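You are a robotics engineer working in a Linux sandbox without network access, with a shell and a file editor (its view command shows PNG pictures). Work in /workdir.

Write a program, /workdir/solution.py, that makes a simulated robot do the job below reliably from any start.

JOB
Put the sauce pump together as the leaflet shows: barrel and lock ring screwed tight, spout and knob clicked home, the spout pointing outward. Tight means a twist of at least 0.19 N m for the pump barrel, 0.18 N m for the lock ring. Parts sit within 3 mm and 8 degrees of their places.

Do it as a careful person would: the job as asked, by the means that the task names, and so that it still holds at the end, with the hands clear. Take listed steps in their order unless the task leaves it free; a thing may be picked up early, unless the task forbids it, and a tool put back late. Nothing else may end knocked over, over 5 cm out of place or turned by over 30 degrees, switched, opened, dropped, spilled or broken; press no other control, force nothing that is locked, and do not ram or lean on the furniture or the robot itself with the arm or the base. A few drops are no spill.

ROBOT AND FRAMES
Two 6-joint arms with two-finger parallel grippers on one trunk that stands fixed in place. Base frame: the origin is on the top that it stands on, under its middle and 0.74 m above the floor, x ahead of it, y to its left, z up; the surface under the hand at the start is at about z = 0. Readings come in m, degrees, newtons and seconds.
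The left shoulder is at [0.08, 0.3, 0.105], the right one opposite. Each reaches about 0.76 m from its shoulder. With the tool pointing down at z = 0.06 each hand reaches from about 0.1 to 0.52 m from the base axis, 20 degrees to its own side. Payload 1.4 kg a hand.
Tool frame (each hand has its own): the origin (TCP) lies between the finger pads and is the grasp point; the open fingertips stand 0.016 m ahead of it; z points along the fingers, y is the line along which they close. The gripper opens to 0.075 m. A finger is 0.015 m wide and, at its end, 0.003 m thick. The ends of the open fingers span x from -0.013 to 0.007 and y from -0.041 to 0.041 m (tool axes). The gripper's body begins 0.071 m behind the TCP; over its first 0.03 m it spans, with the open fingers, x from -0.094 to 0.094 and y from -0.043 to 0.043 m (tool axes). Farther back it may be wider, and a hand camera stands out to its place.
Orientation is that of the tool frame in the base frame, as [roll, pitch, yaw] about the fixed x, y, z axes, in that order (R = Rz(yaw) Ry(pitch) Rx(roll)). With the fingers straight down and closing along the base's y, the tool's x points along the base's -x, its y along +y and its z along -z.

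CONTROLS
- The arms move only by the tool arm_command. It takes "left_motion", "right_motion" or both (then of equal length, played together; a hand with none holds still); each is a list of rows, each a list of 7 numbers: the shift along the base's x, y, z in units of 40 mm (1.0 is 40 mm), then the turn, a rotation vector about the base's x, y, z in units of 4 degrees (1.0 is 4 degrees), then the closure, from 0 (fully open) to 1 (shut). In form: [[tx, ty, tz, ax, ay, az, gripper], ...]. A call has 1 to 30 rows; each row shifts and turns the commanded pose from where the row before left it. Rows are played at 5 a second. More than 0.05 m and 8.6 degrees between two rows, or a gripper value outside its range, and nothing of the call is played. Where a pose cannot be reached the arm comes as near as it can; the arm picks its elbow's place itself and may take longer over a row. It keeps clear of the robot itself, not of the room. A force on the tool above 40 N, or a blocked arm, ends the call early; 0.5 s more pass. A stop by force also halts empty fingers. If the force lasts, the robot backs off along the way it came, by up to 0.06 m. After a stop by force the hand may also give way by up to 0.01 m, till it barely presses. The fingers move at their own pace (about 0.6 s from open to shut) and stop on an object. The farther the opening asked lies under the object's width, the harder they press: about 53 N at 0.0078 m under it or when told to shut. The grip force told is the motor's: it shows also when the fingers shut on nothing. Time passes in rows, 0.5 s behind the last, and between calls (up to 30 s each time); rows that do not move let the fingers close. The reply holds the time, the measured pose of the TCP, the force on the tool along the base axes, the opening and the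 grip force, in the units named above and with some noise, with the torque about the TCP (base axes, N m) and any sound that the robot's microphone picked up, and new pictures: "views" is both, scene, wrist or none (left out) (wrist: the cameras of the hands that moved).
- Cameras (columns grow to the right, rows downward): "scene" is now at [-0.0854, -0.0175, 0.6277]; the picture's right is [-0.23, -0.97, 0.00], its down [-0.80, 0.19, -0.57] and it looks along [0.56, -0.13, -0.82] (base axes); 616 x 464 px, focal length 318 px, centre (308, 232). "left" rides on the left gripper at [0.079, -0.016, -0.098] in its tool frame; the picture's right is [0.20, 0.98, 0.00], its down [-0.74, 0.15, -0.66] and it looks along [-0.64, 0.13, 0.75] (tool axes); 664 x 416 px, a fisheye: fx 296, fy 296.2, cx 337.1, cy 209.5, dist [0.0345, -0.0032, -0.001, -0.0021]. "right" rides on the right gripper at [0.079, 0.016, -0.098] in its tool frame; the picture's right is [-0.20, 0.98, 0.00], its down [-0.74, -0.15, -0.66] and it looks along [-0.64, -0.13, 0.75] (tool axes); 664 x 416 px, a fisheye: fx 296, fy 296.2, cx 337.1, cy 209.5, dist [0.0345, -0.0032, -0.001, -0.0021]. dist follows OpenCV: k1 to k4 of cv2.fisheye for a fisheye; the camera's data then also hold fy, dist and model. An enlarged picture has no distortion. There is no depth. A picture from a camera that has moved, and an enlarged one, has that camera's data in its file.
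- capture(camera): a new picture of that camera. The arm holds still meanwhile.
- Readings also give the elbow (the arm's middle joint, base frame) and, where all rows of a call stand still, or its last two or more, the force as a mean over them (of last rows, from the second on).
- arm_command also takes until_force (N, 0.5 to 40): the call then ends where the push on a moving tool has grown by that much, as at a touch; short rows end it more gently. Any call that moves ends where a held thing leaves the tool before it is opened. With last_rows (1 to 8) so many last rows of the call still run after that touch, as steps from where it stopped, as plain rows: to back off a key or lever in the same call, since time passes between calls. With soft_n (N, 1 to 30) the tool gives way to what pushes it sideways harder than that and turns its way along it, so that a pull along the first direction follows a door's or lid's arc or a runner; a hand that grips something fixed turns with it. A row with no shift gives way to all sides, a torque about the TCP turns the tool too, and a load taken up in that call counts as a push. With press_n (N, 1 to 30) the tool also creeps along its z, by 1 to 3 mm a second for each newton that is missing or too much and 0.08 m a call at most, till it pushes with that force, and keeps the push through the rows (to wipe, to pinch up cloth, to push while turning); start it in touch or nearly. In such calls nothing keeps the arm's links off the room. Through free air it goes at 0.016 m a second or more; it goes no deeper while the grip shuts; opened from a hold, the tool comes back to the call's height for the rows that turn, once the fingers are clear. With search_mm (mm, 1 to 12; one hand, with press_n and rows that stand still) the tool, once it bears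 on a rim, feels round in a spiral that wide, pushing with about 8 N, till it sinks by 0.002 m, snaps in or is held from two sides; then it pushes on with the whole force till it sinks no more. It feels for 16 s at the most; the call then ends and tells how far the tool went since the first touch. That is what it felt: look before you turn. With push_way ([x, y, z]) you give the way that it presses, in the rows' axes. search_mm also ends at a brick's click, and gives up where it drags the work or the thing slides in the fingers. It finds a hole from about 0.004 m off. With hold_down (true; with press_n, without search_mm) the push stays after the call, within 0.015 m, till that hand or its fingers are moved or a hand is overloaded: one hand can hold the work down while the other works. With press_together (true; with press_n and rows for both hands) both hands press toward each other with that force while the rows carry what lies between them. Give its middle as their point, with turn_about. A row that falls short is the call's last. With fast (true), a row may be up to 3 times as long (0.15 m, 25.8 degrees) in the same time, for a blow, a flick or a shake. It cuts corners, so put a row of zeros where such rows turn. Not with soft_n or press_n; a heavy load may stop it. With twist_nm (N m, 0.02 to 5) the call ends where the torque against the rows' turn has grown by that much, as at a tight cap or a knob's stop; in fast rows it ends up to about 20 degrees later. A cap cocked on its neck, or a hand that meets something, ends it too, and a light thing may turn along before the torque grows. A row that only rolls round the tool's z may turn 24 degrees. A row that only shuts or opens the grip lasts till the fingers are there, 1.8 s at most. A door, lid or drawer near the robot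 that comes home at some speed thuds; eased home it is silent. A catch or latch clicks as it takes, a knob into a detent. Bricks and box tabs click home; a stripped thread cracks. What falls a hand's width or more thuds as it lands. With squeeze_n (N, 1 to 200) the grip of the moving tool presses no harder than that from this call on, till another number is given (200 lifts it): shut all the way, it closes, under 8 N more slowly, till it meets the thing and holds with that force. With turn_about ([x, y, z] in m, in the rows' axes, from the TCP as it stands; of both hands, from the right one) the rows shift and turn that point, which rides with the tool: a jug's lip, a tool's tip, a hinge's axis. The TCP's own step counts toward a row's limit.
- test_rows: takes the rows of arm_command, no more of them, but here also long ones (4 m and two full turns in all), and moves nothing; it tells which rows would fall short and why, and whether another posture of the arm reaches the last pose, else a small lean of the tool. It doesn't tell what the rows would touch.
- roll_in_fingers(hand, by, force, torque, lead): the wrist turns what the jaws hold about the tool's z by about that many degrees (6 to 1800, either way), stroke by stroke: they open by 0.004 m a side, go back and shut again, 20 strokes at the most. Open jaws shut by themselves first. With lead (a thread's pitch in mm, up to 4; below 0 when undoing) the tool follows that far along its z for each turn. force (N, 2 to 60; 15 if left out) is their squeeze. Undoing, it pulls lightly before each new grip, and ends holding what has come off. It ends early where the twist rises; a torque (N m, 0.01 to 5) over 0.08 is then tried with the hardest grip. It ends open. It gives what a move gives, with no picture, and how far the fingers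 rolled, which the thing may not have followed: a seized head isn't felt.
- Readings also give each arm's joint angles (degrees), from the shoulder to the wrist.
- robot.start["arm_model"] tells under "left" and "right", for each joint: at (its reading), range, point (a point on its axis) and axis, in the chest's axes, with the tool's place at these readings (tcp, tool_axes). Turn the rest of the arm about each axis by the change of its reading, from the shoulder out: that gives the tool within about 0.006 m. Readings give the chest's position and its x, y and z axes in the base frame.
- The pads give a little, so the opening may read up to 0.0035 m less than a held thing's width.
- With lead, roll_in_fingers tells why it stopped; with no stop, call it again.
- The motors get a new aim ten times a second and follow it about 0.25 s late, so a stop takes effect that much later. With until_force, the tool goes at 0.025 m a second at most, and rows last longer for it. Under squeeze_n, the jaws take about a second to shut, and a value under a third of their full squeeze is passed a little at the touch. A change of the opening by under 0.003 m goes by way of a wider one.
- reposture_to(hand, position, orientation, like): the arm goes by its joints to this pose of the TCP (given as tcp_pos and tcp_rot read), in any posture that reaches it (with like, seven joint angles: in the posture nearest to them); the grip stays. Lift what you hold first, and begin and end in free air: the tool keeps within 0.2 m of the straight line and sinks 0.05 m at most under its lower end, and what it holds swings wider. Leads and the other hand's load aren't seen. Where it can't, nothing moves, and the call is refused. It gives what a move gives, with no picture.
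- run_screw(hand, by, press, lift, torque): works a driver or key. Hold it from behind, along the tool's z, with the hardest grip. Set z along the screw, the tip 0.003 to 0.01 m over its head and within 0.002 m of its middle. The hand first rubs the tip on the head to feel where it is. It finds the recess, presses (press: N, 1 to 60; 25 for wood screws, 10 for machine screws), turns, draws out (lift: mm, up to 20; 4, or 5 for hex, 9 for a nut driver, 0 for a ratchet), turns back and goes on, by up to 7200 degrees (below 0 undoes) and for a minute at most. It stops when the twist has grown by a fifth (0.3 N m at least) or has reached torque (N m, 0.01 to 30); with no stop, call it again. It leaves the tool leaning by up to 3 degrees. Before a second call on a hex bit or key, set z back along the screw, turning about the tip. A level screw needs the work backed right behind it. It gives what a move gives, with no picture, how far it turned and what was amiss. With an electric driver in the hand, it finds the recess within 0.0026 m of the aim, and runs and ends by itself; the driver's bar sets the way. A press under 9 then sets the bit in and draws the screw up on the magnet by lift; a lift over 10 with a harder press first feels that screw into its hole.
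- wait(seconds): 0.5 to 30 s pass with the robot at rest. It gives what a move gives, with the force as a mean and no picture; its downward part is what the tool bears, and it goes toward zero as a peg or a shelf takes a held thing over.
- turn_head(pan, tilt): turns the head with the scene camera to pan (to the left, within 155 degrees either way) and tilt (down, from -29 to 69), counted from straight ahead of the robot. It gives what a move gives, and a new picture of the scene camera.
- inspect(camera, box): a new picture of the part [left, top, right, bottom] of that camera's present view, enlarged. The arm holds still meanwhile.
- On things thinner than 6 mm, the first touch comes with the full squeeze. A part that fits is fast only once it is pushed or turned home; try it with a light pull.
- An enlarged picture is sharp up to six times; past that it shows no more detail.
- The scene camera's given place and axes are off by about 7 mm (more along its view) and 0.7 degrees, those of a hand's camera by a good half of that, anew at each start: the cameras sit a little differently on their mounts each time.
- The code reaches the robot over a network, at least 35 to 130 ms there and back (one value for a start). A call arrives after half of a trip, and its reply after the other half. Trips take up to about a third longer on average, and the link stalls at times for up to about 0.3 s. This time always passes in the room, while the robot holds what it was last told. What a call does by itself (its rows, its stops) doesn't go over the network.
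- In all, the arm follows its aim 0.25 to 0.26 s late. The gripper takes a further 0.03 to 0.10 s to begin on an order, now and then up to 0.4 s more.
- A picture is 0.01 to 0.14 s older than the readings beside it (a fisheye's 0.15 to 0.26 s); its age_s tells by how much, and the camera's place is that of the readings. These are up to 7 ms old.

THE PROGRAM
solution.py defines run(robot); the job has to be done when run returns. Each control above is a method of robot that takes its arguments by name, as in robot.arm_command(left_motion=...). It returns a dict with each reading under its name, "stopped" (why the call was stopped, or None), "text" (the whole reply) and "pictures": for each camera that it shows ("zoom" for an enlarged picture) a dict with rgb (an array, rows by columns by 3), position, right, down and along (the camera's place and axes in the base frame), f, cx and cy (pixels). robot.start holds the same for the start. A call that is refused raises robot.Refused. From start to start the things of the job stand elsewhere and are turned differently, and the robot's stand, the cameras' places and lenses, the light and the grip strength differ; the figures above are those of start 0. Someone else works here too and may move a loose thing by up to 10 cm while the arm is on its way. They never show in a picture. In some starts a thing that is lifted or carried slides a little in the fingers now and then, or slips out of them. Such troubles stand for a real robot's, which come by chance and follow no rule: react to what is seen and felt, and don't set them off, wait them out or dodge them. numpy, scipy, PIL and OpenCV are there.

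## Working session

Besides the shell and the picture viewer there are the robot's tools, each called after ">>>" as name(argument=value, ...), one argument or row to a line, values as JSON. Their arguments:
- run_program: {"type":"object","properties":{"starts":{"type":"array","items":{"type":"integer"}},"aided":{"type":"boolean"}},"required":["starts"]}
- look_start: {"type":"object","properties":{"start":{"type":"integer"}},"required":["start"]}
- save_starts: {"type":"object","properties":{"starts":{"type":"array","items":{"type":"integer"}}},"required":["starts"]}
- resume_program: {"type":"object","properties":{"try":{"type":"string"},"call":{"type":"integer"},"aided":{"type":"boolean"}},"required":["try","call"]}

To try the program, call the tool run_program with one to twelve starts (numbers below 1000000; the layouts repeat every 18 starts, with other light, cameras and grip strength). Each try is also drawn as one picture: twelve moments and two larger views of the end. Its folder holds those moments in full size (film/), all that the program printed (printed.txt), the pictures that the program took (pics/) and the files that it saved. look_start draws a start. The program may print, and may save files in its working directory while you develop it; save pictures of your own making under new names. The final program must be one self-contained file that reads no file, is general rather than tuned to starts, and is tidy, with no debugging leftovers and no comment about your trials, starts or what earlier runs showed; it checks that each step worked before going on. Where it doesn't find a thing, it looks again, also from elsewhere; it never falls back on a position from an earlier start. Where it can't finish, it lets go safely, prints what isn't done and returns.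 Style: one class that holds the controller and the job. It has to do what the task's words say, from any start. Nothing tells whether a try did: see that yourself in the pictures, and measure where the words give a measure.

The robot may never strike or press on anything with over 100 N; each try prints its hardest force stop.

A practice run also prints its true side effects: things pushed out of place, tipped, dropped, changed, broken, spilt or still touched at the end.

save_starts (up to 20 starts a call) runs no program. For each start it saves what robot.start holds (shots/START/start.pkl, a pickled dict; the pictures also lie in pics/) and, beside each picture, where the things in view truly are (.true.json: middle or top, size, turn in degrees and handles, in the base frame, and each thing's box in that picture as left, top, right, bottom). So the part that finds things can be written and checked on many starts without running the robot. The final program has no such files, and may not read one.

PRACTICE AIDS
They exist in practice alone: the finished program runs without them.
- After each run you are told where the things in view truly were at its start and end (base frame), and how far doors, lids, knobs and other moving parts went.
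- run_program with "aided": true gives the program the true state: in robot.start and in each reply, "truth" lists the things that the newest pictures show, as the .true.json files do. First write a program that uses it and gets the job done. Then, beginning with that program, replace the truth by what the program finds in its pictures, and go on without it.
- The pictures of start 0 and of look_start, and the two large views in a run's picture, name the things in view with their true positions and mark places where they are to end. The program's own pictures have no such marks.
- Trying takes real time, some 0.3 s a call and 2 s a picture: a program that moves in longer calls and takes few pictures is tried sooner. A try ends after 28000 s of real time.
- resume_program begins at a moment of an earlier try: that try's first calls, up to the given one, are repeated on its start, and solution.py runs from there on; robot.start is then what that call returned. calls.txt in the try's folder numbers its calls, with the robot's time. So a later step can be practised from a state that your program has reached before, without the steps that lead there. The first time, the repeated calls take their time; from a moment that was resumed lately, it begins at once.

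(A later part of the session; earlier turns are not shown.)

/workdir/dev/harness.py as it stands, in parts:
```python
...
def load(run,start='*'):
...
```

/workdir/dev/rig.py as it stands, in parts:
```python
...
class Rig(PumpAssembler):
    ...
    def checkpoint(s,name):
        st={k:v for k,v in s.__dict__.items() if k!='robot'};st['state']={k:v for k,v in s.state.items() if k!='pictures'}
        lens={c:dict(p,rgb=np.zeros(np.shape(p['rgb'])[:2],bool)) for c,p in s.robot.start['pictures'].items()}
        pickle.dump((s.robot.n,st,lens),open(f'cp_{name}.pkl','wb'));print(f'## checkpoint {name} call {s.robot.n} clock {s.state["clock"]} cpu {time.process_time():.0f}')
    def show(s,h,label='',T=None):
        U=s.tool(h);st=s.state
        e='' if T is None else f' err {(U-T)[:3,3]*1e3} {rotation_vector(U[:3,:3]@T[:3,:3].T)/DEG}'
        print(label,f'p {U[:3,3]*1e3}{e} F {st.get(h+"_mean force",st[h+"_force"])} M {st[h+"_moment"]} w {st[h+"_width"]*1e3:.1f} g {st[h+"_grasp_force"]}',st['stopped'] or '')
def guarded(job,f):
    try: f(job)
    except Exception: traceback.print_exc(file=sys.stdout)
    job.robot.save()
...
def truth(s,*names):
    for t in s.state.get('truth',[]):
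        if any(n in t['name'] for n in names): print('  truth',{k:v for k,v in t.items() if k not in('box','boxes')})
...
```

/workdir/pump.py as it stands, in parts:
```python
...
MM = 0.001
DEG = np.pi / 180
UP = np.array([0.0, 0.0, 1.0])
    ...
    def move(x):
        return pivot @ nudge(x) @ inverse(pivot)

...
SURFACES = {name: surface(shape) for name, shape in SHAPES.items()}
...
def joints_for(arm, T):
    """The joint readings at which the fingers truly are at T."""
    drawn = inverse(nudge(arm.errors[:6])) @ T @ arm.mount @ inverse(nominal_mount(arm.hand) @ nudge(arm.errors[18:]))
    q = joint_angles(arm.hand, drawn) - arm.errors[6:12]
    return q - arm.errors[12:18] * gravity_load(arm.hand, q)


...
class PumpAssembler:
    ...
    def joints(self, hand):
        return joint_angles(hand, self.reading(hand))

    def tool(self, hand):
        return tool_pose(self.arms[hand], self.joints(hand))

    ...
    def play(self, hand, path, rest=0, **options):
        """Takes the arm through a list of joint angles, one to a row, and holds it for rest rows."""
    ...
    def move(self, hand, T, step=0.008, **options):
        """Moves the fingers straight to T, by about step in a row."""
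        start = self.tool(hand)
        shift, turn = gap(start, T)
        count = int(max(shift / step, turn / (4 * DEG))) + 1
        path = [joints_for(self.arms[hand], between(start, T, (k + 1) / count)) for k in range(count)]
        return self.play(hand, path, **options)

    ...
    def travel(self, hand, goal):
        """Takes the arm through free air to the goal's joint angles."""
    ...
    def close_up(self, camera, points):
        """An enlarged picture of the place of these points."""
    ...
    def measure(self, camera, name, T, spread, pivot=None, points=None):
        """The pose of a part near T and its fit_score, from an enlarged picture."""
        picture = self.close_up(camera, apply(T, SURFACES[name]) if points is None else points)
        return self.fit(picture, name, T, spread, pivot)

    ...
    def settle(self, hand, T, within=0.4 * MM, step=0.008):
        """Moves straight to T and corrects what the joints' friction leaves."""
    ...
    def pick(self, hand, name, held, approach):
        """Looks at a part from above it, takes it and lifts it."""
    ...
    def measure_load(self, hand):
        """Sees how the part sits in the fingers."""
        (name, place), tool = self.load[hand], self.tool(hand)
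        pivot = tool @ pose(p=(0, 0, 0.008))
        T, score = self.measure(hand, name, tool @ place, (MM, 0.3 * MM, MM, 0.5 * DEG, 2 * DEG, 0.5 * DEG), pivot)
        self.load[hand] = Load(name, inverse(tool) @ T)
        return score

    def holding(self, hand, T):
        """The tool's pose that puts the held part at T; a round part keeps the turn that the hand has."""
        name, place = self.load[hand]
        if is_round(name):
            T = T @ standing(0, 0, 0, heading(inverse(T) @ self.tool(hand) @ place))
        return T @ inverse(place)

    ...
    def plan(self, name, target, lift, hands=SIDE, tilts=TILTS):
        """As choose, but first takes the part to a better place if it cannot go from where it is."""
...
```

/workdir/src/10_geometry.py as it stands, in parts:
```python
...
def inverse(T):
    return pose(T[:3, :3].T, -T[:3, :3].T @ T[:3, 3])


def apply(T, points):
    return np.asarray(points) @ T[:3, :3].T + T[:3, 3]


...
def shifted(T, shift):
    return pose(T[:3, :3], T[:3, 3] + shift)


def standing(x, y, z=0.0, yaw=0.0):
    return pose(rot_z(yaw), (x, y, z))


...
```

```bash
cd /workdir; cat src/50_planning.py src/60_controller.py
```

```text
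# ---------------------------------------------------------------- planning

Arm = namedtuple("Arm", "hand errors mount")
Load = namedtuple("Load", "name place")      # a held part and its pose in the tool frame
SURFACES = {name: surface(shape) for name, shape in SHAPES.items()}
FIXTURE_POINTS = np.vstack([apply(T, surface(shape, 0.015)) for shape, T in FIXTURES])
HAND_CORNERS = MM * np.array([(x, y, z) for y in (-50, 50) for x, z in ((-94, -58), (8, -58))]
                             + [(x, 0, z) for x, z in ((84, -76), (104, -84), (112, -104), (-92, -58), (-33, -17))])


def tool_pose(arm, q):
    """Where the fingers truly are at these joint readings."""
    return camera_pose(arm.hand, arm.errors, q, gravity_load(arm.hand, q)) @ inverse(arm.mount)


def joints_for(arm, T):
    """The joint readings at which the fingers truly are at T."""
    drawn = inverse(nudge(arm.errors[:6])) @ T @ arm.mount @ inverse(nominal_mount(arm.hand) @ nudge(arm.errors[18:]))
    q = joint_angles(arm.hand, drawn) - arm.errors[6:12]
    return q - arm.errors[12:18] * gravity_load(arm.hand, q)


def joint_room(q):
    return np.minimum(q - JOINT_LOW, JOINT_HIGH - q).min()


def between(A, B, share):
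    """The pose at this share of the straight way from A to B."""
    turn = rotation(share * rotation_vector(B[:3, :3] @ A[:3, :3].T))
    return pose(turn @ A[:3, :3], A[:3, 3] + share * (B - A)[:3, 3])


def gap(A, B):
    """The distance and the angle between two poses."""
    return norm((B - A)[:3, 3]), norm(rotation_vector(B[:3, :3] @ A[:3, :3].T))


def hand_clearance(hand, T, opening, obstacles, load=None):
    """How far the fingers, the gripper's body and the load keep from obstacle points; 0.03 if farther."""
    local = apply(inverse(T), obstacles)
    near = local[(np.abs(local - (0.008, 0, -0.09)) < (0.135, 0.11, 0.135)).all(1)]
    gaps = [finger_distance(near, opening), body_distance(hand, near) - 3 * MM, apply(T, HAND_CORNERS)[:, 2] - 3 * MM]
    if load is not None:
        shape, local = SHAPES[load.name], apply(inverse(load.place), local)
        gaps.append(distance(shape._replace(bores=()), local[norm(local) < extent(shape) + 0.03]))
    return np.concatenate(gaps).min(initial=0.03)


def arm_clearance(hand, q, obstacles):
    """How far the forearm and the wrist keep from obstacle points, and the hand from the upper arm."""
    frames = link_frames(hand, q)
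    lift, elbow, pitch, wrist = (F[:3, 3] for F in frames[1:5])
    high = obstacles[obstacles[:, 2] > min(pitch[2], wrist[2]) - 0.13]
    rods = ((elbow, pitch, 0.04), (pitch, wrist, 0.036), (wrist, apply(frames[4], (-0.065, 0, 0)), 0.033))
    own = rod_distance(apply(frames[-1], HAND_CORNERS), lift, elbow, 0.045)
    return np.concatenate([rod_distance(high, *rod) for rod in rods] + [own]).min(initial=0.03)


def travel_clearance(arm, q, opening, obstacles, load):
    """The least gap at these joint readings, the bench included."""
    T = tool_pose(arm, q)
    lowest = apply(T, [(x, y * (opening / 2 + 0.003), FINGER_TIP) for x in (-0.007, 0.007) for y in (-1, 1)])[:, 2].min()
    if load is not None:
        lowest = min(lowest, apply(T @ load.place, SURFACES[load.name])[:, 2].min())
    return min(lowest, hand_clearance(arm.hand, T, opening, obstacles, load), arm_clearance(arm.hand, q, obstacles))


def joint_steps(hand, knots, step):
    """Joint angles along the knots, so close that no part of the hand goes much farther than step."""
    path = []
    for a, b in zip(knots, knots[1:]):
        shift, turn = gap(link_frames(hand, a)[-1], link_frames(hand, b)[-1])
        count = int(max(shift, 0.22 * turn, 0.2 * np.abs(b - a).max(), 0.35 * abs(b[0] - a[0])) / step) + 1
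        path += list(a + (b - a) * np.arange(1, count + 1)[:, None] / count)
    return path


def free_way(arm, start, goal, opening, obstacles, load):
    """Knots of a short way in joint space that keeps clear of the obstacles, or None."""
    def clearance(q):
        return travel_clearance(arm, q, opening, obstacles, load)

    def clear(a, b):
        steps = joint_steps(arm.hand, [a, b], 0.01)
        for q in steps[len(steps) // 2::4] + steps:
            places = link_frames(arm.hand, q)[-1][:3, 3]
            if clearance(q) < min([0.016] + [room - MM + 0.1 * norm(places - end) for end, room in ends]):
                return False
        return True

    def raised(q, height):
        return np.clip(joints_for(arm, shifted(tool_pose(arm, q), UP * height)), JOINT_LOW + DEG, JOINT_HIGH - DEG)

    ends = [(link_frames(arm.hand, q)[-1][:3, 3], clearance(q)) for q in (start, goal)]
    heights = [tool_pose(arm, q)[2, 3] for q in (start, goal)]
    ways = [[start, goal]]
    for level in np.arange(min(heights) + 0.02, 0.36, 0.025):
        ways.append([start] + [raised(q, level - z) for q, z in zip((start, goal), heights) if z < level] + [goal])
    chance = np.random.default_rng(0)
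    for _ in range(150):
        sway = chance.normal(size=6) * (20, 20, 12, 8, 5, 20) * DEG
        vias = [raised(q, chance.uniform(0, 0.15)) + sway * chance.uniform() for q in (start, goal)]
        ways.append([start, *np.clip(vias, JOINT_LOW + DEG, JOINT_HIGH - DEG), goal])
    return next((way for way in ways if all(clear(a, b) for a, b in zip(way, way[1:]))), None)


# Where the fingers take a part: at x on its own axes, between two heights, across a width (mm),
# with a force (N), and turned by which angles against it.
Grip = namedtuple("Grip", "x low high width force turns", defaults=((0,),))
GRIPS = {"foot": Grip(26, 2.5, 16, 56, 45, (0, 180)), "large ball": Grip(0, 2.5, 16.5, 19, 15), "small ball": Grip(0, 2, 11, 13, 15),
         "barrel": Grip(0, 72, 99, 37, 45), "spring": Grip(0, 18, 35, 28, 15), "plunger": Grip(0, 68, 97, 12, 25),
         "gasket": Grip(0, 2, 7, 52, 15), "lid": Grip(0, 5, 13, 50, 35, range(0, 360, 15)), "spout": Grip(0, 86, 110, 18, 45, (0, 180)),
         "ring": Grip(0, 3, 18, 49, 35), "collar": Grip(0, 2, 9, 24, 15), "second collar": Grip(0, 2, 9, 24, 15),
         "knob": Grip(0, 4, 20, 34, 35)}
TILTS = (0, 10, 20, 30, -10)
Approach = namedtuple("Approach", "merit place opening")


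def is_round(name):
    return len(GRIPS[name].turns) == 1


def top(name):
    return SURFACES[name][:, 2].max()


def grasp(name, turn, tilt):
    """The tool's pose in the frame of a part that it holds with the jaws level."""
    grip, R = GRIPS[name], tool_axes(turn * DEG, tilt * DEG)
    middle = (grip.low + min(grip.high, grip.low + 20)) / 2 * MM
    height = grip.low * MM - min(R[2] @ (x, 0, FINGER_TIP) for x in (-0.005, 0.005))
    along = (middle - height + R[2, 0] * MM) / R[2, 2]
    return pose(R, np.array([grip.x * MM, 0, middle]) - R @ (-MM, 0, along))


def turned_copies(name, T):
    """The poses that are as good as T for this part."""
    return [T @ standing(0, 0, 0, yaw * DEG) for yaw in (range(0, 360, 15) if is_round(name) else (0,))]


def posture_merit(arm, T, lift):
    """How easy it is for the arm to come straight down onto T; None if it cannot."""
    low, high = joints_for(arm, T), joints_for(arm, shifted(T, UP * lift))
    room = min(joint_room(low), joint_room(high))
    return None if room < 1.5 * DEG else min(room / (12 * DEG), 1) - 0.4 * abs(low[4]) - 0.25 * abs(low[5])


def best_approach(arm, name, places, held, lift, obstacles, spares=(0.016, 0.008)):
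    """Of the part's places, the one where the arm can best open and shut its fingers on it, and rise by lift."""
    width, best = GRIPS[name].width * MM, None
    near = obstacles[norm(obstacles[:, :2] - places[0][:2, 3]) < 0.3]
    merits = [(posture_merit(arm, place @ held, lift), k) for k, place in enumerate(places)]
    for merit, k in sorted((entry for entry in merits if entry[0] is not None), reverse=True):
        if best is not None and merit + 2 < best.merit:
            break
        T = places[k] @ held
        if arm_clearance(arm.hand, joints_for(arm, T), obstacles) < 0.012:
            continue
        for spare in spares:
            room = min(hand_clearance(arm.hand, shifted(T, UP * z), opening, near)
                       for z, opening in ((0, width), (0, width + spare), (lift / 2, width + spare), (lift, width + spare)))
            total = merit + 1.5 * min(room / 0.012, 1) + 0.5 * spare / spares[0]
            if room > 2 * MM and (best is None or total > best.merit):
                best = Approach(total, places[k], width + spare)
            if room > 0.012:
                break
    return best


# ---------------------------------------------------------------- the controller and the job

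PARKED = {hand: np.array([105 * side, 8, 68, 80, 0, 0]) * DEG for hand, side in SIDE.items()}
SEARCH_ORDER = ("lid", "stand", "spout", "barrel", "foot", "plunger", "gasket", "knob", "ring", "collar", "second collar",
                "spring", "large ball", "small ball")
# Poses for calibrating a hand: reach, swing toward the middle, roll, tilt (degrees) and height.
HIGH_POSES = ((0.17, 0, 35, 25, 0.2), (0.2, 10, 0, 15, 0.17), (0.2, 25, 60, 0, 0.165), (0.3, 25, 70, 15, 0.18),
              (0.33, 20, 100, 25, 0.22), (0.4, 45, 60, 25, 0.19), (0.32, 50, 0, 15, 0.18), (0.27, 65, 0, 30, 0.24),
              (0.36, 65, -95, 25, 0.2), (0.33, 70, -60, 10, 0.17), (0.2, 50, -50, 5, 0.17), (0.13, 45, -20, 10, 0.165))
LOW_POSES = ((0.15, 30, 0, 0, 0.06), (0.2, 0, 70, 10, 0.06), (0.36, 5, 90, 0, 0.06), (0.46, 25, 90, 20, 0.06),
             (0.3, 35, -30, 20, 0.06), (0.45, 55, 20, 15, 0.06), (0.33, 68, 0, 0, 0.06), (0.33, 68, -70, 0, 0.1),
             (0.2, 70, -80, 0, 0.06))


class Trouble(Exception):
    """A step did not go as planned."""


class PumpAssembler:
    def __init__(self, robot):
        self.robot, self.state = robot, robot.start
        self.arms = {hand: Arm(hand, np.zeros(24), nominal_mount(hand)) for hand in SIDE}
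        self.opening = {hand: FULL_OPENING for hand in SIDE}
        self.load = {hand: None for hand in SIDE}
        self.parts = {}
        self.scene_camera = self.frame = self.whole = self.spots = None
        self.surroundings = FIXTURE_POINTS

    # ------------------------------------------------------------ readings and motion

    def call(self, name, **arguments):
        reply = getattr(self.robot, name)(**arguments)
        if "clock" in reply:
            self.state = reply
        return reply

    def reading(self, hand):
        return pose(Rotation.from_euler("xyz", self.state[hand + "_tcp_rot"], degrees=True).as_matrix(), self.state[hand + "_tcp_pos"])

    def joints(self, hand):
        return joint_angles(hand, self.reading(hand))

    def tool(self, hand):
        return tool_pose(self.arms[hand], self.joints(hand))

    def width(self, hand):
        return self.state[hand + "_width"]

    def play(self, hand, path, rest=0, **options):
        """Takes the arm through a list of joint angles, one to a row, and holds it for rest rows."""
        poses = [self.reading(hand)] + [link_frames(hand, q)[-1] for q in path]
        closure = float(np.clip(1 - self.opening[hand] / FULL_OPENING, 0, 1))
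        rows = [[*(B - A)[:3, 3] / 0.04, *rotation_vector(B[:3, :3] @ A[:3, :3].T) / (4 * DEG), closure]
                for A, B in zip(poses, poses[1:])] + [[0.0] * 6 + [closure]] * rest
        for first in range(0, len(rows), 30):
            reply = self.call("arm_command", **{hand + "_motion": np.array(rows[first:first + 30]).tolist()}, **options)
            if reply["stopped"]:
                break
        return reply

    def move(self, hand, T, step=0.008, **options):
        """Moves the fingers straight to T, by about step in a row."""
        start = self.tool(hand)
        shift, turn = gap(start, T)
        count = int(max(shift / step, turn / (4 * DEG))) + 1
        path = [joints_for(self.arms[hand], between(start, T, (k + 1) / count)) for k in range(count)]
        return self.play(hand, path, **options)

    def obstacles(self, without=()):
        return np.vstack([self.surroundings] + [apply(T, SURFACES[name]) for name, T in self.parts.items() if name not in without])

    def travel(self, hand, goal):
        """Takes the arm through free air to the goal's joint angles."""
        way = free_way(self.arms[hand], self.joints(hand), goal, self.opening[hand], self.obstacles(), self.load[hand])
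        if way is None:
            raise Trouble(f"the {hand} arm finds no free way")
        stopped = self.play(hand, joint_steps(hand, way, 0.025), rest=1)["stopped"]
        if stopped:
            raise Trouble(f"the {hand} arm was stopped on its way: {stopped}")

    def park(self, hand):
        if np.abs(self.joints(hand) - PARKED[hand]).max() > 3 * DEG:
            self.travel(hand, PARKED[hand])

    def set_opening(self, hand, opening, **options):
        self.opening[hand] = min(opening, FULL_OPENING)
        return self.play(hand, [], rest=1, **options)

    # ------------------------------------------------------------ seeing

    def camera(self, name):
        return self.scene_camera if name == "scene" else self.tool(name) @ self.arms[name].mount

    def picture(self, camera, box=None):
        """A whole or an enlarged picture, with the camera's true pose."""
        if box is None:
            picture = self.call("capture", camera=camera)["pictures"][camera]
        else:
            picture = self.call("inspect", camera=camera, box=[int(round(side)) for side in box])["pictures"]["zoom"]
        picture = dict(picture, rgb=np.asarray(picture["rgb"], np.float32), pose=self.camera(camera))
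        if camera != "scene":
            picture["joints"] = self.joints(camera)
        return picture

    def close_up(self, camera, points):
        """An enlarged picture of the place of these points."""
        lens = self.robot.start["pictures"][camera]
        size = np.array(np.shape(lens["rgb"])[1::-1])
        pixels = project(lens, points, self.camera(camera))
        half = np.clip(0.55 * np.ptp(pixels, axis=0) + 8, size / 12, size / 2)
        middle = np.clip((pixels.max(0) + pixels.min(0)) / 2, half, size - half)
        return self.picture(camera, (*(middle - half), *(middle + half)))

    def tiles(self):
        """A whole scene picture, and enlarged ones that cover the bench."""
        whole = self.picture("scene")
        centre, size = np.array([whole["cx"], whole["cy"]]), np.array(whole["rgb"].shape[1::-1])
        half = size * whole["f"] / 2400
        middles = [np.clip(centre + whole["f"] * np.array([u, v]), half, size - half)
                   for v in (-0.31, 0.03, 0.37) for u in (-0.69, -0.23, 0.23, 0.69)]
        return whole, [self.picture("scene", (*(middle - half), *(middle + half))) for middle in middles]

    def solids(self, without=()):
        return [(SHAPES[name], T) for name, T in self.parts.items() if name not in without]

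    def survey(self):
        """Swings the arms aside, calibrates the scene camera and finds the parts."""
        for hand in SIDE:
            self.move(hand, pose(tool_axes(0, 20 * DEG), self.tool(hand)[:3, 3] + (-0.03, 0, 0.09)), 0.025)
            self.park(hand)
        view = self.call("turn_head", pan=0, tilt=60)["pictures"]["scene"]
        self.scene_camera = pose(Rotation.from_matrix(np.array([view["right"], view["down"], view["along"]]).T).as_matrix(), view["position"])
        whole, tiles = self.tiles()
        self.scene_camera, self.frame = calibrate_scene(whole, tiles)
        whole["pose"] = self.scene_camera
        walls = leaflet_walls(whole, self.frame)
        self.spots = bench_spots(self.frame, walls)
        self.surroundings = np.vstack([FIXTURE_POINTS, walls, next_kit(self.frame)])
        picture = mosaic(whole, tiles)
        for name in SEARCH_ORDER:
            if name == "spout":
                T = self.parts["stand"] @ pose(rot_y(2 * DEG), (-MM, 0, 4 * MM))
                T, score = locate(picture, SHAPES[name], T, T, np.array([0.7 * MM, 0.7 * MM, 0.3 * MM, 0.01, 0.01, 0.1]))
            else:
                T, score = find_standing(picture, SHAPES[name], self.spots, self.solids())
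            if T is not None:
                self.parts[name] = T

    def pictures_from(self, hand, poses):
        """Hand pictures from these calibration poses, each raised as far as the parts under it need."""
        pictures, side, obstacles = [], SIDE[hand], self.obstacles()
        for reach, swing, roll, tilt, height in poses:
            R = tool_axes(-side * swing * DEG, tilt * DEG) @ rot_z(side * roll * DEG)
            T = pose(R, shoulder(hand) * (1, 1, 0) + rot_z(-side * swing * DEG) @ (reach, 0, height))
            for q in (joint_angles(hand, shifted(T, UP * rise)) for rise in (0, 0.02, 0.04, 0.06)):
                if joint_room(q) > 0 and travel_clearance(self.arms[hand], q, FULL_OPENING, obstacles, None) > 0.025:
                    self.travel(hand, q)
                    pictures.append(self.picture(hand))
                    break
        return pictures

    def calibrate(self, hand):
        """Finds the arm's errors and its camera's mount from pictures of the tape frame."""
        pictures = self.pictures_from(hand, HIGH_POSES)
        errors = calibrate_arm(hand, pictures, self.frame)
        self.arms[hand] = Arm(hand, errors, calibrate_mount(hand, errors, pictures))
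        pictures += self.pictures_from(hand, LOW_POSES)
        for _ in range(2):
            errors = fit_arm(hand, [sight_tape(hand, picture, errors, self.frame) for picture in pictures], errors)[0]
        self.arms[hand] = Arm(hand, errors, calibrate_mount(hand, errors, pictures))
        self.park(hand)
```

```bash
cd /workdir; cat src/70_handling.py dev/rig.py dev/harness.py
```

```text
    def measure(self, camera, name, T, spread, pivot=None, points=None):
        """The pose of a part near T and its fit_score, from an enlarged picture."""
        picture = self.close_up(camera, apply(T, SURFACES[name]) if points is None else points)
        return self.fit(picture, name, T, spread, pivot)

    def fit(self, picture, name, T, spread, pivot=None):
        hands = [(inverse(self.tool(hand)), self.width(hand), hand) for hand in SIDE]
        solids = self.solids(without=[name]) + [(SHAPES[load.name], self.tool(hand) @ load.place)
                                                for hand, load in self.load.items() if load and load.name != name]

        def hidden(points):
            fingers = [finger_distance(apply(back, points), width) - MM for back, width, _ in hands]
            return np.minimum.reduce(fingers + [distance_to(solids, points)])

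        return locate(picture, SHAPES[name], T, T if pivot is None else pivot, np.array(spread, float), hidden)

    # ------------------------------------------------------------ taking and placing

    def settle(self, hand, T, within=0.4 * MM, step=0.008):
        """Moves straight to T and corrects what the joints' friction leaves."""
        for _ in range(6):
            stopped = self.move(hand, T, step)["stopped"]
            if stopped:
                raise Trouble(f"the {hand} arm was stopped: {stopped}")
            miss = (self.tool(hand) - T)[:3, 3]
            if norm(miss * (1, 1, 0.6)) < within:
                break

    def pick_lift(self, name):
        return top(name) - GRIPS[name].low * MM + 0.015

    def choose(self, name, source, target, lift, hands=SIDE, tilts=TILTS):
        """The hand, the grasp and the two approaches by which a part is best taken from source to target."""
        options, obstacles = [], self.obstacles(without=[name])
        for hand, turn, tilt in product(hands, GRIPS[name].turns, tilts):
            arm, held = self.arms[hand], grasp(name, turn, tilt)
            put = best_approach(arm, name, turned_copies(name, target), held, lift, obstacles)
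            take = put and best_approach(arm, name, turned_copies(name, source), held, self.pick_lift(name), obstacles)
            if take:
                options.append((take.merit + put.merit - abs(tilt) / 40, hand, held, take, put))
        return max(options, key=lambda option: option[0])[1:] if options else None

    def pick(self, hand, name, held, approach):
        """Looks at a part from above it, takes it and lifts it."""
        grip, lift = GRIPS[name], self.pick_lift(name)
        self.park(OTHER[hand])
        self.set_opening(hand, approach.opening)
        self.travel(hand, joints_for(self.arms[hand], shifted(approach.place @ held, UP * lift)))
        spread = standing_spread(SHAPES[name], 1.5 * MM, 1.5 * DEG)
        T, score = self.measure(hand, name, self.parts[name], spread)
        if score < 0.3:
            raise Trouble(f"the {name} is not where it was")
        T = pose(approach.place[:3, :3], T[:3, 3]) if is_round(name) else T
        self.settle(hand, shifted(T @ held, UP * lift), MM)
        self.settle(hand, T @ held, 0.6 * MM)
        self.set_opening(hand, 0, squeeze_n=grip.force)
        self.play(hand, [], rest=2)
        if not -5 * MM < self.width(hand) - grip.width * MM < 3 * MM:
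            raise Trouble(f"the fingers missed the {name}")
        place = inverse(self.tool(hand)) @ T
        self.load[hand] = Load(name, shifted(place, (0, -apply(place, (grip.x * MM, 0, grip.low * MM))[1], 0)))
        del self.parts[name]
        self.move(hand, shifted(self.tool(hand), UP * lift), rest=1)
        self.measure_load(hand)

    def measure_load(self, hand):
        """Sees how the part sits in the fingers."""
        (name, place), tool = self.load[hand], self.tool(hand)
        pivot = tool @ pose(p=(0, 0, 0.008))
        T, score = self.measure(hand, name, tool @ place, (MM, 0.3 * MM, MM, 0.5 * DEG, 2 * DEG, 0.5 * DEG), pivot)
        self.load[hand] = Load(name, inverse(tool) @ T)
        return score

    def holding(self, hand, T):
        """The tool's pose that puts the held part at T; a round part keeps the turn that the hand has."""
        name, place = self.load[hand]
        if is_round(name):
            T = T @ standing(0, 0, 0, heading(inverse(T) @ self.tool(hand) @ place))
        return T @ inverse(place)

    def release(self, hand, opening, lift):
        name, place = self.load[hand]
        self.parts[name], self.load[hand] = self.tool(hand) @ place, None
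        self.set_opening(hand, opening)
        self.move(hand, shifted(self.tool(hand), UP * lift), rest=1)

    def free_places(self, name, near):
        """Standing poses with room round the part, those nearest to a point first."""
        others = self.obstacles(without=[name])
        others, body = cKDTree(others[others[:, 2] < 0.2, :2]), SURFACES[name][::5]
        grid = np.array(list(product(np.arange(0.12, 0.46, 0.03), np.arange(-0.36, 0.37, 0.03))))
        for spot in grid[np.argsort(norm(grid - near))]:
            for yaw in range(0, 360, 360 if is_round(name) else 45):
                T = standing(*spot, 0, yaw * DEG)
                if others.query(apply(T, body)[:, :2])[0].min() > 0.025:
                    yield T

    def carry(self, name, target):
        """Takes a part to another place on the bench."""
        hand, held, take, put = self.choose(name, self.parts[name], target, self.pick_lift(name))
        self.pick(hand, name, held, take)
        self.travel(hand, joints_for(self.arms[hand], shifted(put.place, UP * 0.025) @ inverse(self.load[hand].place)))
        self.measure_load(hand)
        self.settle(hand, self.holding(hand, shifted(put.place, UP * 3 * MM)), MM)
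        self.move(hand, self.holding(hand, shifted(put.place, -UP * MM)), MM)
        self.release(hand, put.opening, self.pick_lift(name))
        self.parts[name] = self.measure(hand, name, target, standing_spread(SHAPES[name], 2 * MM, 2 * DEG))[0]

    def plan(self, name, target, lift, hands=SIDE, tilts=TILTS):
        """As choose, but first takes the part to a better place if it cannot go from where it is."""
        source = self.parts[name]
        if self.choose(name, source, target, lift, hands, tilts) is None:
            for place in self.free_places(name, (source[:2, 3] + target[:2, 3]) / 2):
                if self.choose(name, source, place, self.pick_lift(name)) and self.choose(name, place, target, lift, hands, tilts):
                    self.carry(name, place)
                    break
        return self.choose(name, self.parts[name], target, lift, hands, tilts)
"""dev only: logging, checkpoints and resuming"""
import sys,os,time,glob,pickle,traceback
sys.path[:0]=['/workdir','/workdir/dev']
from pump import *
from harness import Logged,rundir
np.set_printoptions(precision=2,suppress=True,linewidth=220)
class Rig(PumpAssembler):
    def __init__(s,robot,resume=None):
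        s.robot=Logged(robot);PumpAssembler.__init__(s,s.robot)
        if resume:
            d=rundir(resume[0],resume[2] if len(resume)>2 else '*')
            n,state,lens=pickle.load(open(f'{d}/cp_{resume[1]}.pkl','rb'))
            s.__dict__.update(state);s.robot.n=n
            drift=max(norm(np.array(robot.start[h+'_tcp_pos'])-s.state[h+'_tcp_pos']) for h in SIDE) if 'clock' in robot.start else -1
            if 'clock' in robot.start: s.state=robot.start
            s.robot.start=dict(robot.start,pictures=lens);print('resumed at',n,'drift',drift)
    def checkpoint(s,name):
        st={k:v for k,v in s.__dict__.items() if k!='robot'};st['state']={k:v for k,v in s.state.items() if k!='pictures'}
        lens={c:dict(p,rgb=np.zeros(np.shape(p['rgb'])[:2],bool)) for c,p in s.robot.start['pictures'].items()}
        pickle.dump((s.robot.n,st,lens),open(f'cp_{name}.pkl','wb'));print(f'## checkpoint {name} call {s.robot.n} clock {s.state["clock"]} cpu {time.process_time():.0f}')
    def show(s,h,label='',T=None):
        U=s.tool(h);st=s.state
        e='' if T is None else f' err {(U-T)[:3,3]*1e3} {rotation_vector(U[:3,:3]@T[:3,:3].T)/DEG}'
        print(label,f'p {U[:3,3]*1e3}{e} F {st.get(h+"_mean force",st[h+"_force"])} M {st[h+"_moment"]} w {st[h+"_width"]*1e3:.1f} g {st[h+"_grasp_force"]}',st['stopped'] or '')
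def guarded(job,f):
    try: f(job)
    except Exception: traceback.print_exc(file=sys.stdout)
    job.robot.save()
def overlay(p,shape,T,T0=None,size=420,label=''):
    eye=p['pose'][:3,3];u=project(p,apply(T,outline(shape,apply(inverse(T),eye))[0]))
    h,w=p['rgb'].shape[:2];v=u.clip(0,[w,h]);c=(v.max(0)+v.min(0))/2;k=max(np.ptp(v,axis=0).max()*0.62,20)
    a=size/2/k;M=np.array([[a,0,size/2-(c[0]-.5)*a-.5],[0,a,size/2-(c[1]-.5)*a-.5]])
    im=cv2.warpAffine(p['rgb'],M,(size,size),flags=cv2.INTER_CUBIC).clip(0,255).astype(np.uint8)
    for v in (u-c)*a+size/2-.5: cv2.circle(im,tuple(int(x*16) for x in v),14,(0,255,255),-1,cv2.LINE_AA,4)
    cv2.putText(im,label,(3,14),0,.45,(255,255,0),1,cv2.LINE_AA)
    return im
def _fit(s,picture,name,T,spread,pivot=None):
    U,sc=PumpAssembler.fit(s,picture,name,T,spread,pivot)
    d=(U-T)[:3,3]*1e3;w=rotation_vector(U[:3,:3]@T[:3,:3].T)/DEG
    if s.verbose: print(f'  [{s.robot.n}] fit {name} {sc:.2f} at {U[:3,3]*1e3} d {d} w {w}')
    cv2.imwrite(f'fit_{s.robot.n:04d}_{name.replace(" ","_")}.jpg',overlay(picture,SHAPES[name],U,label=f'{s.robot.n} {name} {sc:.2f}')[...,::-1])
    return U,sc
Rig.fit=_fit;Rig.verbose=True
def truth(s,*names):
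    for t in s.state.get('truth',[]):
        if any(n in t['name'] for n in names): print('  truth',{k:v for k,v in t.items() if k not in('box','boxes')})
Rig.truth=truth
"""dev only: logs calls (without pixels) so that runs can be studied offline"""
import os, pickle, json, glob, numpy as np
class Logged:
    def __init__(s,robot,first=0):
        s._r=robot;s.start=robot.start;s.Refused=robot.Refused;s.log=[];s.n=first;s.tag='';s.extra={}
    def __getattr__(s,name):
        f=getattr(s._r,name)
        def g(**k):
            s.n+=1
            r=f(**k)
            e={a:b for a,b in r.items() if a!='pictures'}
            e['pictures']={c:{a:b for a,b in p.items() if a!='rgb'} for c,p in r.get('pictures',{}).items()}
            s.log.append(dict(n=s.n,name=name,args=k,tag=s.tag,reply=e))
            return r
        return g
    def save(s):
        pickle.dump(dict(log=s.log,extra=s.extra,start={a:b for a,b in s.start.items() if a!='pictures'}),open('log.pkl','wb'))
def rundir(run,start='*'): return glob.glob(f'/workdir/runs/{run:03d}_start{start}')[0]
def load(run,start='*'):
    L=pickle.load(open(rundir(run,start)+'/log.pkl','rb'));L['dir']=rundir(run,start);state=L['start']
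    for e in L['log']:
        if 'clock' in e['reply']: state=e['reply']
        e['state']=state
    fs=sorted((f for f in glob.glob(L['dir']+'/pics/*.png') if not os.path.basename(f).startswith('000_')),key=lambda f:int(os.path.basename(f).split('_')[0]))
    es=[e for e in L['log'] if e['reply']['pictures']]
    if len(fs)!=len(es): print('picture count differs',len(fs),len(es))
    for e,f in zip(es[::-1],fs[::-1]): e['file']=f
    return L
def picture(L,e):
    from PIL import Image
    (c,p),=e['reply']['pictures'].items();p=dict(p)
    p['rgb']=np.array(Image.open(e['file']).convert('RGB')).astype(np.float32)
    return p
def pictures(L,prefix=''):
    return [(e,picture(L,e)) for e in L['log'] if e['reply']['pictures'] and e['tag'].startswith(prefix)]
```

```bash
cd /workdir; cat src/40_vision.py; cat tools.py; ls runs | tail -20
```

```text
# ---------------------------------------------------------------- finding shapes in pictures

LAMP_WAY = np.array([-0.6, 0.0, 0.8])


def edge_field(rgb, sigma):
    """For each pixel, the doubled direction of its edge as a vector whose length tends to 1.
    Soft shadows hardly count."""
    smooth = blurred(rgb, sigma)
    level = (smooth.mean(-1, keepdims=True) + 30) / 130
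    gx, gy = (cv2.Sobel(smooth, -1, k, 1 - k, scale=1 / 8) / level for k in (1, 0))
    xx, xy, yy = (gx * gx).mean(-1), (gx * gy).mean(-1), (gy * gy).mean(-1)
    slope = np.sqrt(xx + yy) + 1e-6
    crest = np.maximum(slope - 0.9 * blurred(np.minimum(slope, 5 / sigma), 2.5 * sigma), 0) ** 2
    return np.dstack([xx - yy, 2 * xy]) * (crest / (crest + (0.8 / sigma) ** 2) / slope ** 2)[..., None]


def edge_normals(picture, points, tangents):
    pixels = project(picture, points)
    along = unit(project(picture, points + 1e-4 * tangents) - pixels)
    return pixels, np.stack([-along[..., 1], along[..., 0]], -1)


def agreement(field, pixels, normals):
    """From -1 to 1: how well the picture's edges run across these normals at these pixels."""
    doubled = np.stack([normals[..., 0] ** 2 - normals[..., 1] ** 2, 2 * normals[..., 0] * normals[..., 1]], -1)
    return np.nan_to_num((sample(field, pixels) * doubled).sum(-1))


def pixels_per_metre(picture, point):
    return picture["f"] / norm(point - picture["pose"][:3, 3])


def nearest_edges(picture, points, tangents, reach):
    """Rays to the edges next to outline points, and weights from 0 to 1 for how plain these are."""
    pixels, normals = edge_normals(picture, points, tangents)
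    span = max(2.0, reach * pixels_per_metre(picture, points.mean(0)))
    step = max(0.5, span / 8)
    offsets = np.arange(-10, 11) * step
    strips = sample(blurred(picture["rgb"], max(0.8, step)), pixels[:, None] + offsets[:, None] * normals[:, None])
    slope = norm(strips[:, 2:] - strips[:, :-2]) / (strips[:, 1:-1].mean(-1) + 30) * 40 / min(step, 1)
    slope = np.nan_to_num(slope)
    left, middle, right = slope[:, :-2], slope[:, 1:-1], slope[:, 2:]
    plain = np.where((middle > left) & (middle >= right), middle / (middle + 3), 0)
    best = np.arange(len(points)), np.argmax(plain * np.exp(-(offsets[2:-2] / span) ** 2), 1)
    peak = 0.5 * (left - right)[best] / np.minimum((left - 2 * middle + right)[best], -1e-6)
    found = pixels + (offsets[2:-2][best[1]] + step * np.clip(peak, -0.5, 0.5))[:, None] * normals
    return sight_lines(picture, found), plain[best] ** 2


def seen_outline(picture, shape, T, hidden=None, spacing=0.0025):
    """The outline that the picture should show of a shape at T, in the base frame."""
    eye = picture["pose"][:3, 3]
    points, tangents = outline(shape, apply(inverse(T), eye), spacing)
    points, tangents = apply(T, points), tangents @ T[:3, :3].T
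    pixels = project(picture, points)
    keep = ((pixels > 3) & (pixels < np.array(picture["rgb"].shape[1::-1]) - 3)).all(1)
    if hidden is not None:
        keep &= hidden(sight_steps(points, eye)).min(1) > 0.3 * MM
    return points[keep], tangents[keep]


def polish(picture, shape, T, pivot, spread, hidden=None, x=np.zeros(6), reaches=(1.2 * MM, 0.7 * MM, 0.5 * MM)):
    """Moves the shape from T, along and about the axes of pivot, onto the edges nearest to it."""
    def move(x):
        return pivot @ nudge(x) @ inverse(pivot)

    for reach in reaches:
        points, tangents = seen_outline(picture, shape, move(x) @ T, hidden)
        if len(points) < 8:
            break
        rays, weights = nearest_edges(picture, points, tangents, reach)
        depth, back = norm(points - picture["pose"][:3, 3]), inverse(move(x))

        def residuals(x):
            M = move(x) @ back
            misses = off_line(picture["pose"], apply(M, points), tangents @ M[:3, :3].T, rays) * depth
            return np.r_[weights * misses / MM, 0.3 * x / spread]

        x = least_squares(residuals, x, loss="cauchy", f_scale=0.3 * reach / MM, x_scale=spread, max_nfev=8).x
    return x


def fit_score(picture, shape, T, hidden=None):
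    """How well the shape's outline at T lies on edges, from -1 to 1; 0 if it is out of sight."""
    points, tangents = seen_outline(picture, shape, T, hidden)
    if len(points) < 12:
        return 0.0
    sigma = max(1.0, 0.2 * MM * pixels_per_metre(picture, T[:3, 3]))
    return agreement(cached_field(picture, sigma, sigma / 2), *edge_normals(picture, points, tangents)).mean()


def cached_field(picture, sigma, spread):
    key = (round(sigma * 2) / 2, 2 ** (round(2 * np.log2(spread)) / 2))
    fields = picture.setdefault("fields", {})
    if key not in fields:
        fields[key] = blurred(edge_field(picture["rgb"], key[0]), key[1])
    return fields[key]


def locate(picture, shape, T, pivot, spread, hidden=None):
    """The pose of a shape that stands near T, give or take spread along and about the axes of pivot,
    with its fit_score."""
    spread = np.maximum(spread, 1e-6)
    points, tangents = seen_outline(picture, shape, T, hidden)
    if len(points) < 12:
        return T, 0.0
    thin = slice(None, None, len(points) // 120 + 1)
    normals, local = edge_normals(picture, points, tangents)[1][thin], apply(inverse(pivot), points)[thin]
    scale, chance = pixels_per_metre(picture, points.mean(0)), np.random.default_rng(0)
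    sway = np.r_[np.ones(3), np.full(3, norm(local).mean())] * spread
    trials = np.zeros((1, 6))
    for blur, jitter in ((1.0 * MM, 1.3), (0.7 * MM, 1.5 * MM / sway), (0.4 * MM, 0.7 * MM / sway), (0.25 * MM, 0.3 * MM / sway)):
        jitter = jitter if len(trials) == 1 else np.minimum(jitter, 0.4)
        trials = np.vstack([trials, trials[chance.integers(len(trials), size=2000)] + chance.normal(size=(2000, 6)) * jitter])
        moved = np.einsum("kij,nj->kni", rotation(trials[:, 3:] * spread[3:]), local) + (trials[:, :3] * spread[:3])[:, None]
        field = cached_field(picture, max(1.0, 0.2 * MM * scale), max(0.7, blur * scale))
        score = agreement(field, project(picture, moved, inverse(pivot) @ picture["pose"]), normals).mean(1)
        trials = trials[np.argsort(-score * np.exp(-0.01 * (trials ** 2).sum(1)))[:int(80 * blur / MM)]]
    T = pivot @ nudge(polish(picture, shape, T, pivot, spread, hidden, trials[0] * spread)) @ inverse(pivot) @ T
    return T, fit_score(picture, shape, T, hidden)


def colour_masks(picture, spots):
    """Where the picture has each look of the parts, judged against the bench, which most spots show."""
    if "masks" not in picture:
        bench = np.nanmedian(sample(picture["rgb"], project(picture, spots[::7])), 0)
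        rgb = (picture["rgb"] / bench).astype(np.float32)
        r, g, b = np.moveaxis(blurred(rgb, 0.8) + 0.05, -1, 0)
        grey, mm = rgb.mean(-1), MM * pixels_per_metre(picture, spots.mean(0))
        masks = {"red": r > 1.7 * np.maximum(g, b), "yellow": (g > 1.9 * b) & (r > g) & (r < 1.7 * g),
                 "green": (g > 1.35 * r) & (g > 1.15 * b), "black": grey < 0.5}
        steel = ~np.any(list(masks.values()), 0)
        masks.update(steel=steel, white=steel & (grey > 0.9 * blurred(grey, 25 * mm)) & (grey > 0.85),
                     wire=blurred(np.abs(grey - blurred(grey, 1.5 * mm)), 3 * mm) > 0.035)
        picture["masks"] = {colour: mask.astype(np.float32) for colour, mask in masks.items()}
    return picture["masks"]


def colour_probes(shape):
    """Points at which a picture from above shows the shape's colour."""
    b = next(b for b in shape.blocks if not b.half.any())
    return rim(b._replace(radius=b.radius - 2.5 * MM), b.high, 0.01)[0]


def round_core(shape):
    """The part of a shape that looks the same however it is turned."""
    blocks, bores = ([b for b in group if not b.half.any() and b.x == 0] for group in (shape.blocks, shape.bores))
    return shape._replace(blocks=blocks, bores=bores, wire=None)


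def candidates(picture, shape, spots, solids, count):
    """The likeliest of the spots (x, y, 0) for a standing shape, well apart, best first."""
    probes, core, eye = colour_probes(shape), round_core(shape), picture["pose"][:3, 3]
    mask = colour_masks(picture, spots)[shape.colour]
    colour = np.nan_to_num(sample(mask, project(picture, spots[:, None] + probes))).mean(1)
    keep = colour > 0.3
    keep[keep] = floor_distance(solids, spots[keep]) > 0.7 * norm(surface(core)[:, :2]).max()
    spots, score = spots[keep], np.minimum(colour[keep] / 0.7, 1)
    if not len(spots):
        return []
    field = cached_field(picture, 1.0, max(0.7, 0.7 * MM * pixels_per_metre(picture, spots.mean(0))))
    cells = np.floor(spots[:, 0] / 0.06) * 100 + np.floor(spots[:, 1] / 0.06)
    for inside in (cells == cell for cell in np.unique(cells)):
        middle = spots[inside].mean(0)
        points, tangents = outline(core, eye - middle, 0.005)
        normals = edge_normals(picture, points + middle, tangents)[1]
        score[inside] *= agreement(field, project(picture, spots[inside, None] + points), normals).mean(1)
    best = []
    while len(best) < count and score.max() > 0.1:
        spot = spots[score.argmax()]
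        score[norm(spots - spot) < 0.008] = 0
        if (distance_to(solids, sight_steps(spot + probes, eye)).min(1) > 0).mean() > 0.4:
            best.append(spot)
    return best


def best_heading(picture, shape, spot):
    """The standing pose at this spot whose turn fits the picture best."""
    field = cached_field(picture, 1.0, max(0.7, 1.2 * MM * pixels_per_metre(picture, spot)))
    points, tangents = outline(shape, UP, 0.005)
    poses = [standing(*spot, yaw) for yaw in np.arange(0, 360, 2) * DEG]
    return max(poses, key=lambda T: agreement(field, *edge_normals(picture, apply(T, points), tangents @ T[:3, :3].T)).mean())


def mosaic(whole, tiles, f=1200.0):
    """Enlarged pictures of one camera joined into one, all as bright as its whole picture."""
    picture = {"pose": whole["pose"], "f": f, "cx": 0.96 * f, "cy": 0.52 * f}
    size = (int(1.92 * f), int(1.06 * f))
    total, weight = np.zeros((*size[::-1], 3), np.float32), np.full((*size[::-1], 1), 1e-6, np.float32)
    for tile in tiles:
        height, width = tile["rgb"].shape[:2]
        grid = np.array(list(product(range(10, width, 20), range(10, height, 20))), float)
        same = (grid - (tile["cx"], tile["cy"])) * whole["f"] / tile["f"] + (whole["cx"], whole["cy"])
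        gain = np.nanmedian((sample(whole["rgb"], same) + 1) / (sample(tile["rgb"], grid) + 1), 0).astype(np.float32)
        k = f / tile["f"]
        onto = np.array([[k, 0, picture["cx"] - 0.5 - k * (tile["cx"] - 0.5)], [0, k, picture["cy"] - 0.5 - k * (tile["cy"] - 0.5)]])
        inner = np.pad(np.ones((height - 2, width - 2), np.uint8), 1)
        fade = cv2.warpAffine(cv2.distanceTransform(inner, cv2.DIST_L1, 3), onto, size)[..., None]
        total += fade * gain * cv2.warpAffine(tile["rgb"], onto, size, borderMode=cv2.BORDER_REPLICATE)
        weight += fade
    return dict(picture, rgb=total / weight)


def standing_spread(shape, shift, turn):
    """The doubt in the pose of a shape that stands flat on the bench."""
    round_shape = shape.wire is None and all(b.x == 0 for b in shape.blocks) and (shape.pipe is None or len(shape.pipe) == 1)
    return np.array([shift, shift, 1e-6, 1e-6, 1e-6, 1e-6 if round_shape else turn])


def find_ball(picture, shape, spots, solids):
    """A ball is known by the glint of the lamps in it, whose size goes with its own."""
    radius, eye, grey = shape.pipe[0, 3], picture["pose"][:3, 3], picture["rgb"].mean(-1)
    window = 2 * int(0.008 * pixels_per_metre(picture, spots.mean(0))) + 1
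    around = cv2.medianBlur(np.clip(grey, 1, 255).astype(np.uint8), min(window, 99)).astype(np.float32)
    bench = np.nanmedian(sample(grey, project(picture, spots[::7])))
    hot = ((blurred(grey, 0.7) > 1.45 * around + 10) & (around > 0.45 * bench) & (around < 1.15 * bench)).astype(np.uint8)
    count, blobs, _, centres = cv2.connectedComponentsWithStats(cv2.dilate(hot, np.ones((3, 3))))
    found, areas = [(None, 0.0)], np.bincount(blobs[hot > 0], minlength=count)
    for area, pixel, peak in zip(areas[1:], centres[1:] + 0.5, maximum(grey / around, blobs, range(1, count))):
        mirror = radius * unit(unit(eye - on_plane(picture, pixel)) + LAMP_WAY)
        glint = on_plane(picture, pixel, radius + mirror[2])
        T = standing(*(glint - mirror)[:2])
        likely = np.exp(-3 * np.log((area + 0.1) / (0.35 * (radius * pixels_per_metre(picture, glint)) ** 2)) ** 2)
        if (peak > 1.9 and likely > 0.3 and norm(spots - T[:3, 3]).min() < 3 * MM and floor_distance(solids, T[None, :3, 3]) > 0.6 * radius
                and distance_to(solids, sight_steps(glint[None], eye)).min() > 1.5 * MM):
            T, score = locate(picture, shape, T, T, standing_spread(shape, 0.6 * MM, 0), lambda points: distance_to(solids, points))
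            found.append((T, (score + 0.2) * likely))
    return max(found, key=lambda f: f[1])


def find_standing(picture, shape, spots, solids):
    """The best pose for a shape that stands at one of the spots among solids, and a score up to 1."""
    if not shape.blocks:
        return find_ball(picture, shape, spots, solids)
    found, spread = [(None, 0.0)], standing_spread(shape, 1.5 * MM, 3 * DEG)
    for spot in candidates(picture, shape, spots, solids, 5):
        T = best_heading(picture, shape, spot) if spread[5] > 1e-5 else standing(*spot)
        found.append(locate(picture, shape, T, T, spread, lambda points: distance_to(solids, points)))
    return max(found, key=lambda f: f[1])


def leaflet_walls(picture, frame):
    """Points on the leaflets, which stand behind the tape frame and lean back."""
    xs, ys = frame[0] + frame[3] / 2 + np.arange(0.008, 0.2, 0.002), np.arange(-0.9, 0.9, 0.015)
    bench = np.median(sample(picture["rgb"], project(picture, tape_line(frame * (1, 1, 1, 0.7, 0.7))[0])), 0)
    light = np.nan_to_num(sample(picture["rgb"], project(picture, np.array([[(x, y, 0) for x in xs] for y in ys]))) / bench).min(-1)
    rise = light[:, 6:50] - light[:, :44]
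    paper = median_filter((rise.max(1) > 0.2) & (np.percentile(light[:, 50:], 70, axis=1) > 1.1), 7)
    edge, (sheets, count), points = xs[3 + np.argmax(rise > 0.5 * rise.max(1, keepdims=True), 1)], label(paper), []
    for on in (sheets == k + 1 for k in range(count)):
        slope = np.clip(siegelslopes(edge[on], ys[on])[0], -0.06, 0.06) if on.sum() > 3 else 0.0
        front = np.percentile(edge[on] - slope * ys[on], 30)
        points += [(front + slope * y + 0.5 * z, y, z) for y in ys[on] for z in np.arange(0, 0.28, 0.015)]
    return np.reshape(points, (-1, 3))


def bench_spots(frame, walls):
    """Places where a part may stand: before the leaflets, and not in the next kit's frame on the right."""
    xs, ys = np.arange(-0.05, frame[0] + 0.25, 0.002), np.arange(-0.6, 0.6, 0.002)
    feet = walls[walls[:, 2] == 0]
    ends = [feet[np.abs(feet[:, 1] - y) < 0.01, 0].min(initial=1.0) - 0.008 for y in ys]
    spots = np.array([(x, y, 0.0) for y, end in zip(ys, ends) for x in xs[xs < end]])
    next_frame = (spots[:, 1] < frame[1] - 0.38) & (spots[:, 0] > frame[0] - 0.125)
    return spots[~next_frame & (floor_distance(FIXTURES, spots) > 0)]


def next_kit(frame):
    """Points over the parts of the next kit, which are all low."""
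    return np.array(list(product(frame[0] + np.arange(-0.13, 0.15, 0.02), frame[1] - np.arange(0.39, 0.8, 0.02), (0.02, 0.05))))
import sys, numpy as np
from PIL import Image, ImageDraw
def montage(files, out, cols=3, scale=1.0, labels=True):
    ims=[Image.open(f).convert('RGB') if isinstance(f,str) else Image.fromarray(f) for f in files]
    if scale!=1: ims=[i.resize((int(i.width*scale),int(i.height*scale)),Image.LANCZOS) for i in ims]
    w=max(i.width for i in ims);h=max(i.height for i in ims)
    rows=(len(ims)+cols-1)//cols
    M=Image.new('RGB',(w*cols,h*rows))
    for k,i in enumerate(ims):
        if labels and isinstance(files[k],str):
            d=ImageDraw.Draw(i); d.text((3,3),'/'.join(files[k].split('/')[-3:]),fill=(255,255,0))
        M.paste(i,((k%cols)*w,(k//cols)*h))
    M.save(out)
if __name__=='__main__':
    montage(sys.argv[4:],sys.argv[1],int(sys.argv[2]),float(sys.argv[3]))
def load(run):
    import pickle,glob
    d=glob.glob(f'/workdir/runs/{run:03d}_*')[0]
    return pickle.load(open(d+'/log.pkl','rb'))
def pics(L,prefix=''):
    return [(e['tag'],list(e['reply']['pictures'].values())[0],e['state']) for e in L['log'] if e['reply'].get('pictures') and e['tag'].startswith(prefix)]
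007_start12
007_start2
007_start3
007_start4
007_start5
007_start6
007_start7
007_start8
007_start9
008_start0
009_start0
010_start1
010_start2
010_start3
010_start4
010_start5
010_start6
011_start0
012_start0
013_start0
```

View /workdir/start0/pics/000_scene.png

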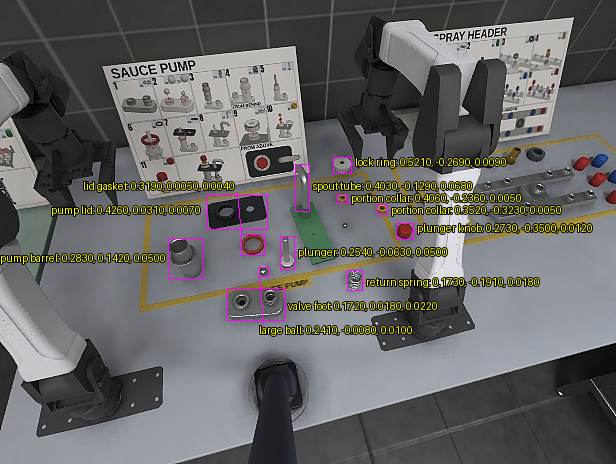

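```bash
cd /workdir; cat > solution.py <<'EOF'
import sys; sys.path.insert(0,'/workdir/dev')
from rig import *
def go(j):
    F=j.parts['foot']
    for b in ('large ball','small ball'): j.parts.pop(b,None)
    T=F@standing(0,0,.029)
    h,held,take,put=j.plan('barrel',T,0.02,['left'],[0])
    j.pick(h,'barrel',held,take);j.show(h,'picked')
    j.travel(h,joints_for(j.arms[h],shifted(put.place,UP*.02)@inverse(j.load[h].place)))
    print(j.joints(h)/DEG)
    j.settle(h,j.holding(h,shifted(T,UP*.012)),MM)
    j.measure_load(h)
    G,_=j.measure(h,'foot',F,(MM,MM,.7*MM,.1*DEG,.1*DEG,.5*DEG));T=G@standing(0,0,.029);j.G=G
    j.settle(h,j.holding(h,shifted(T,UP*.008)))
    j.play(h,[],rest=2);j.show(h,'above');j.checkpoint('over')
    j.close_up(h,apply(F,SURFACES['foot']));j.close_up('scene',apply(F,SURFACES['foot']));j.truth('barrel','foot')
    for z in (4,2,0,-2,-4,-6,-8,-10,-12):
        U=j.holding(h,shifted(T,UP*z*MM))
        j.move(h,U,MM,rest=2);j.show(h,f'z{z}',U)
        print('   ',j.state['text'].split('\n')[0][:200] if z==4 else '',[k for k in j.state if 'sound' in k], j.state.get('sound'))
        if (j.tool(h)-U)[2,3]>2.2*MM: break
    print(j.state['text'])
    j.close_up(h,apply(F,SURFACES['foot']));j.close_up('scene',apply(F,SURFACES['foot']));j.truth('barrel','foot')
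    j.play(h,[],rest=1);j.checkpoint('on')
def run(robot): guarded(Rig(robot,(13,'balls')),go)
EOF
```

```text
(no output)
```

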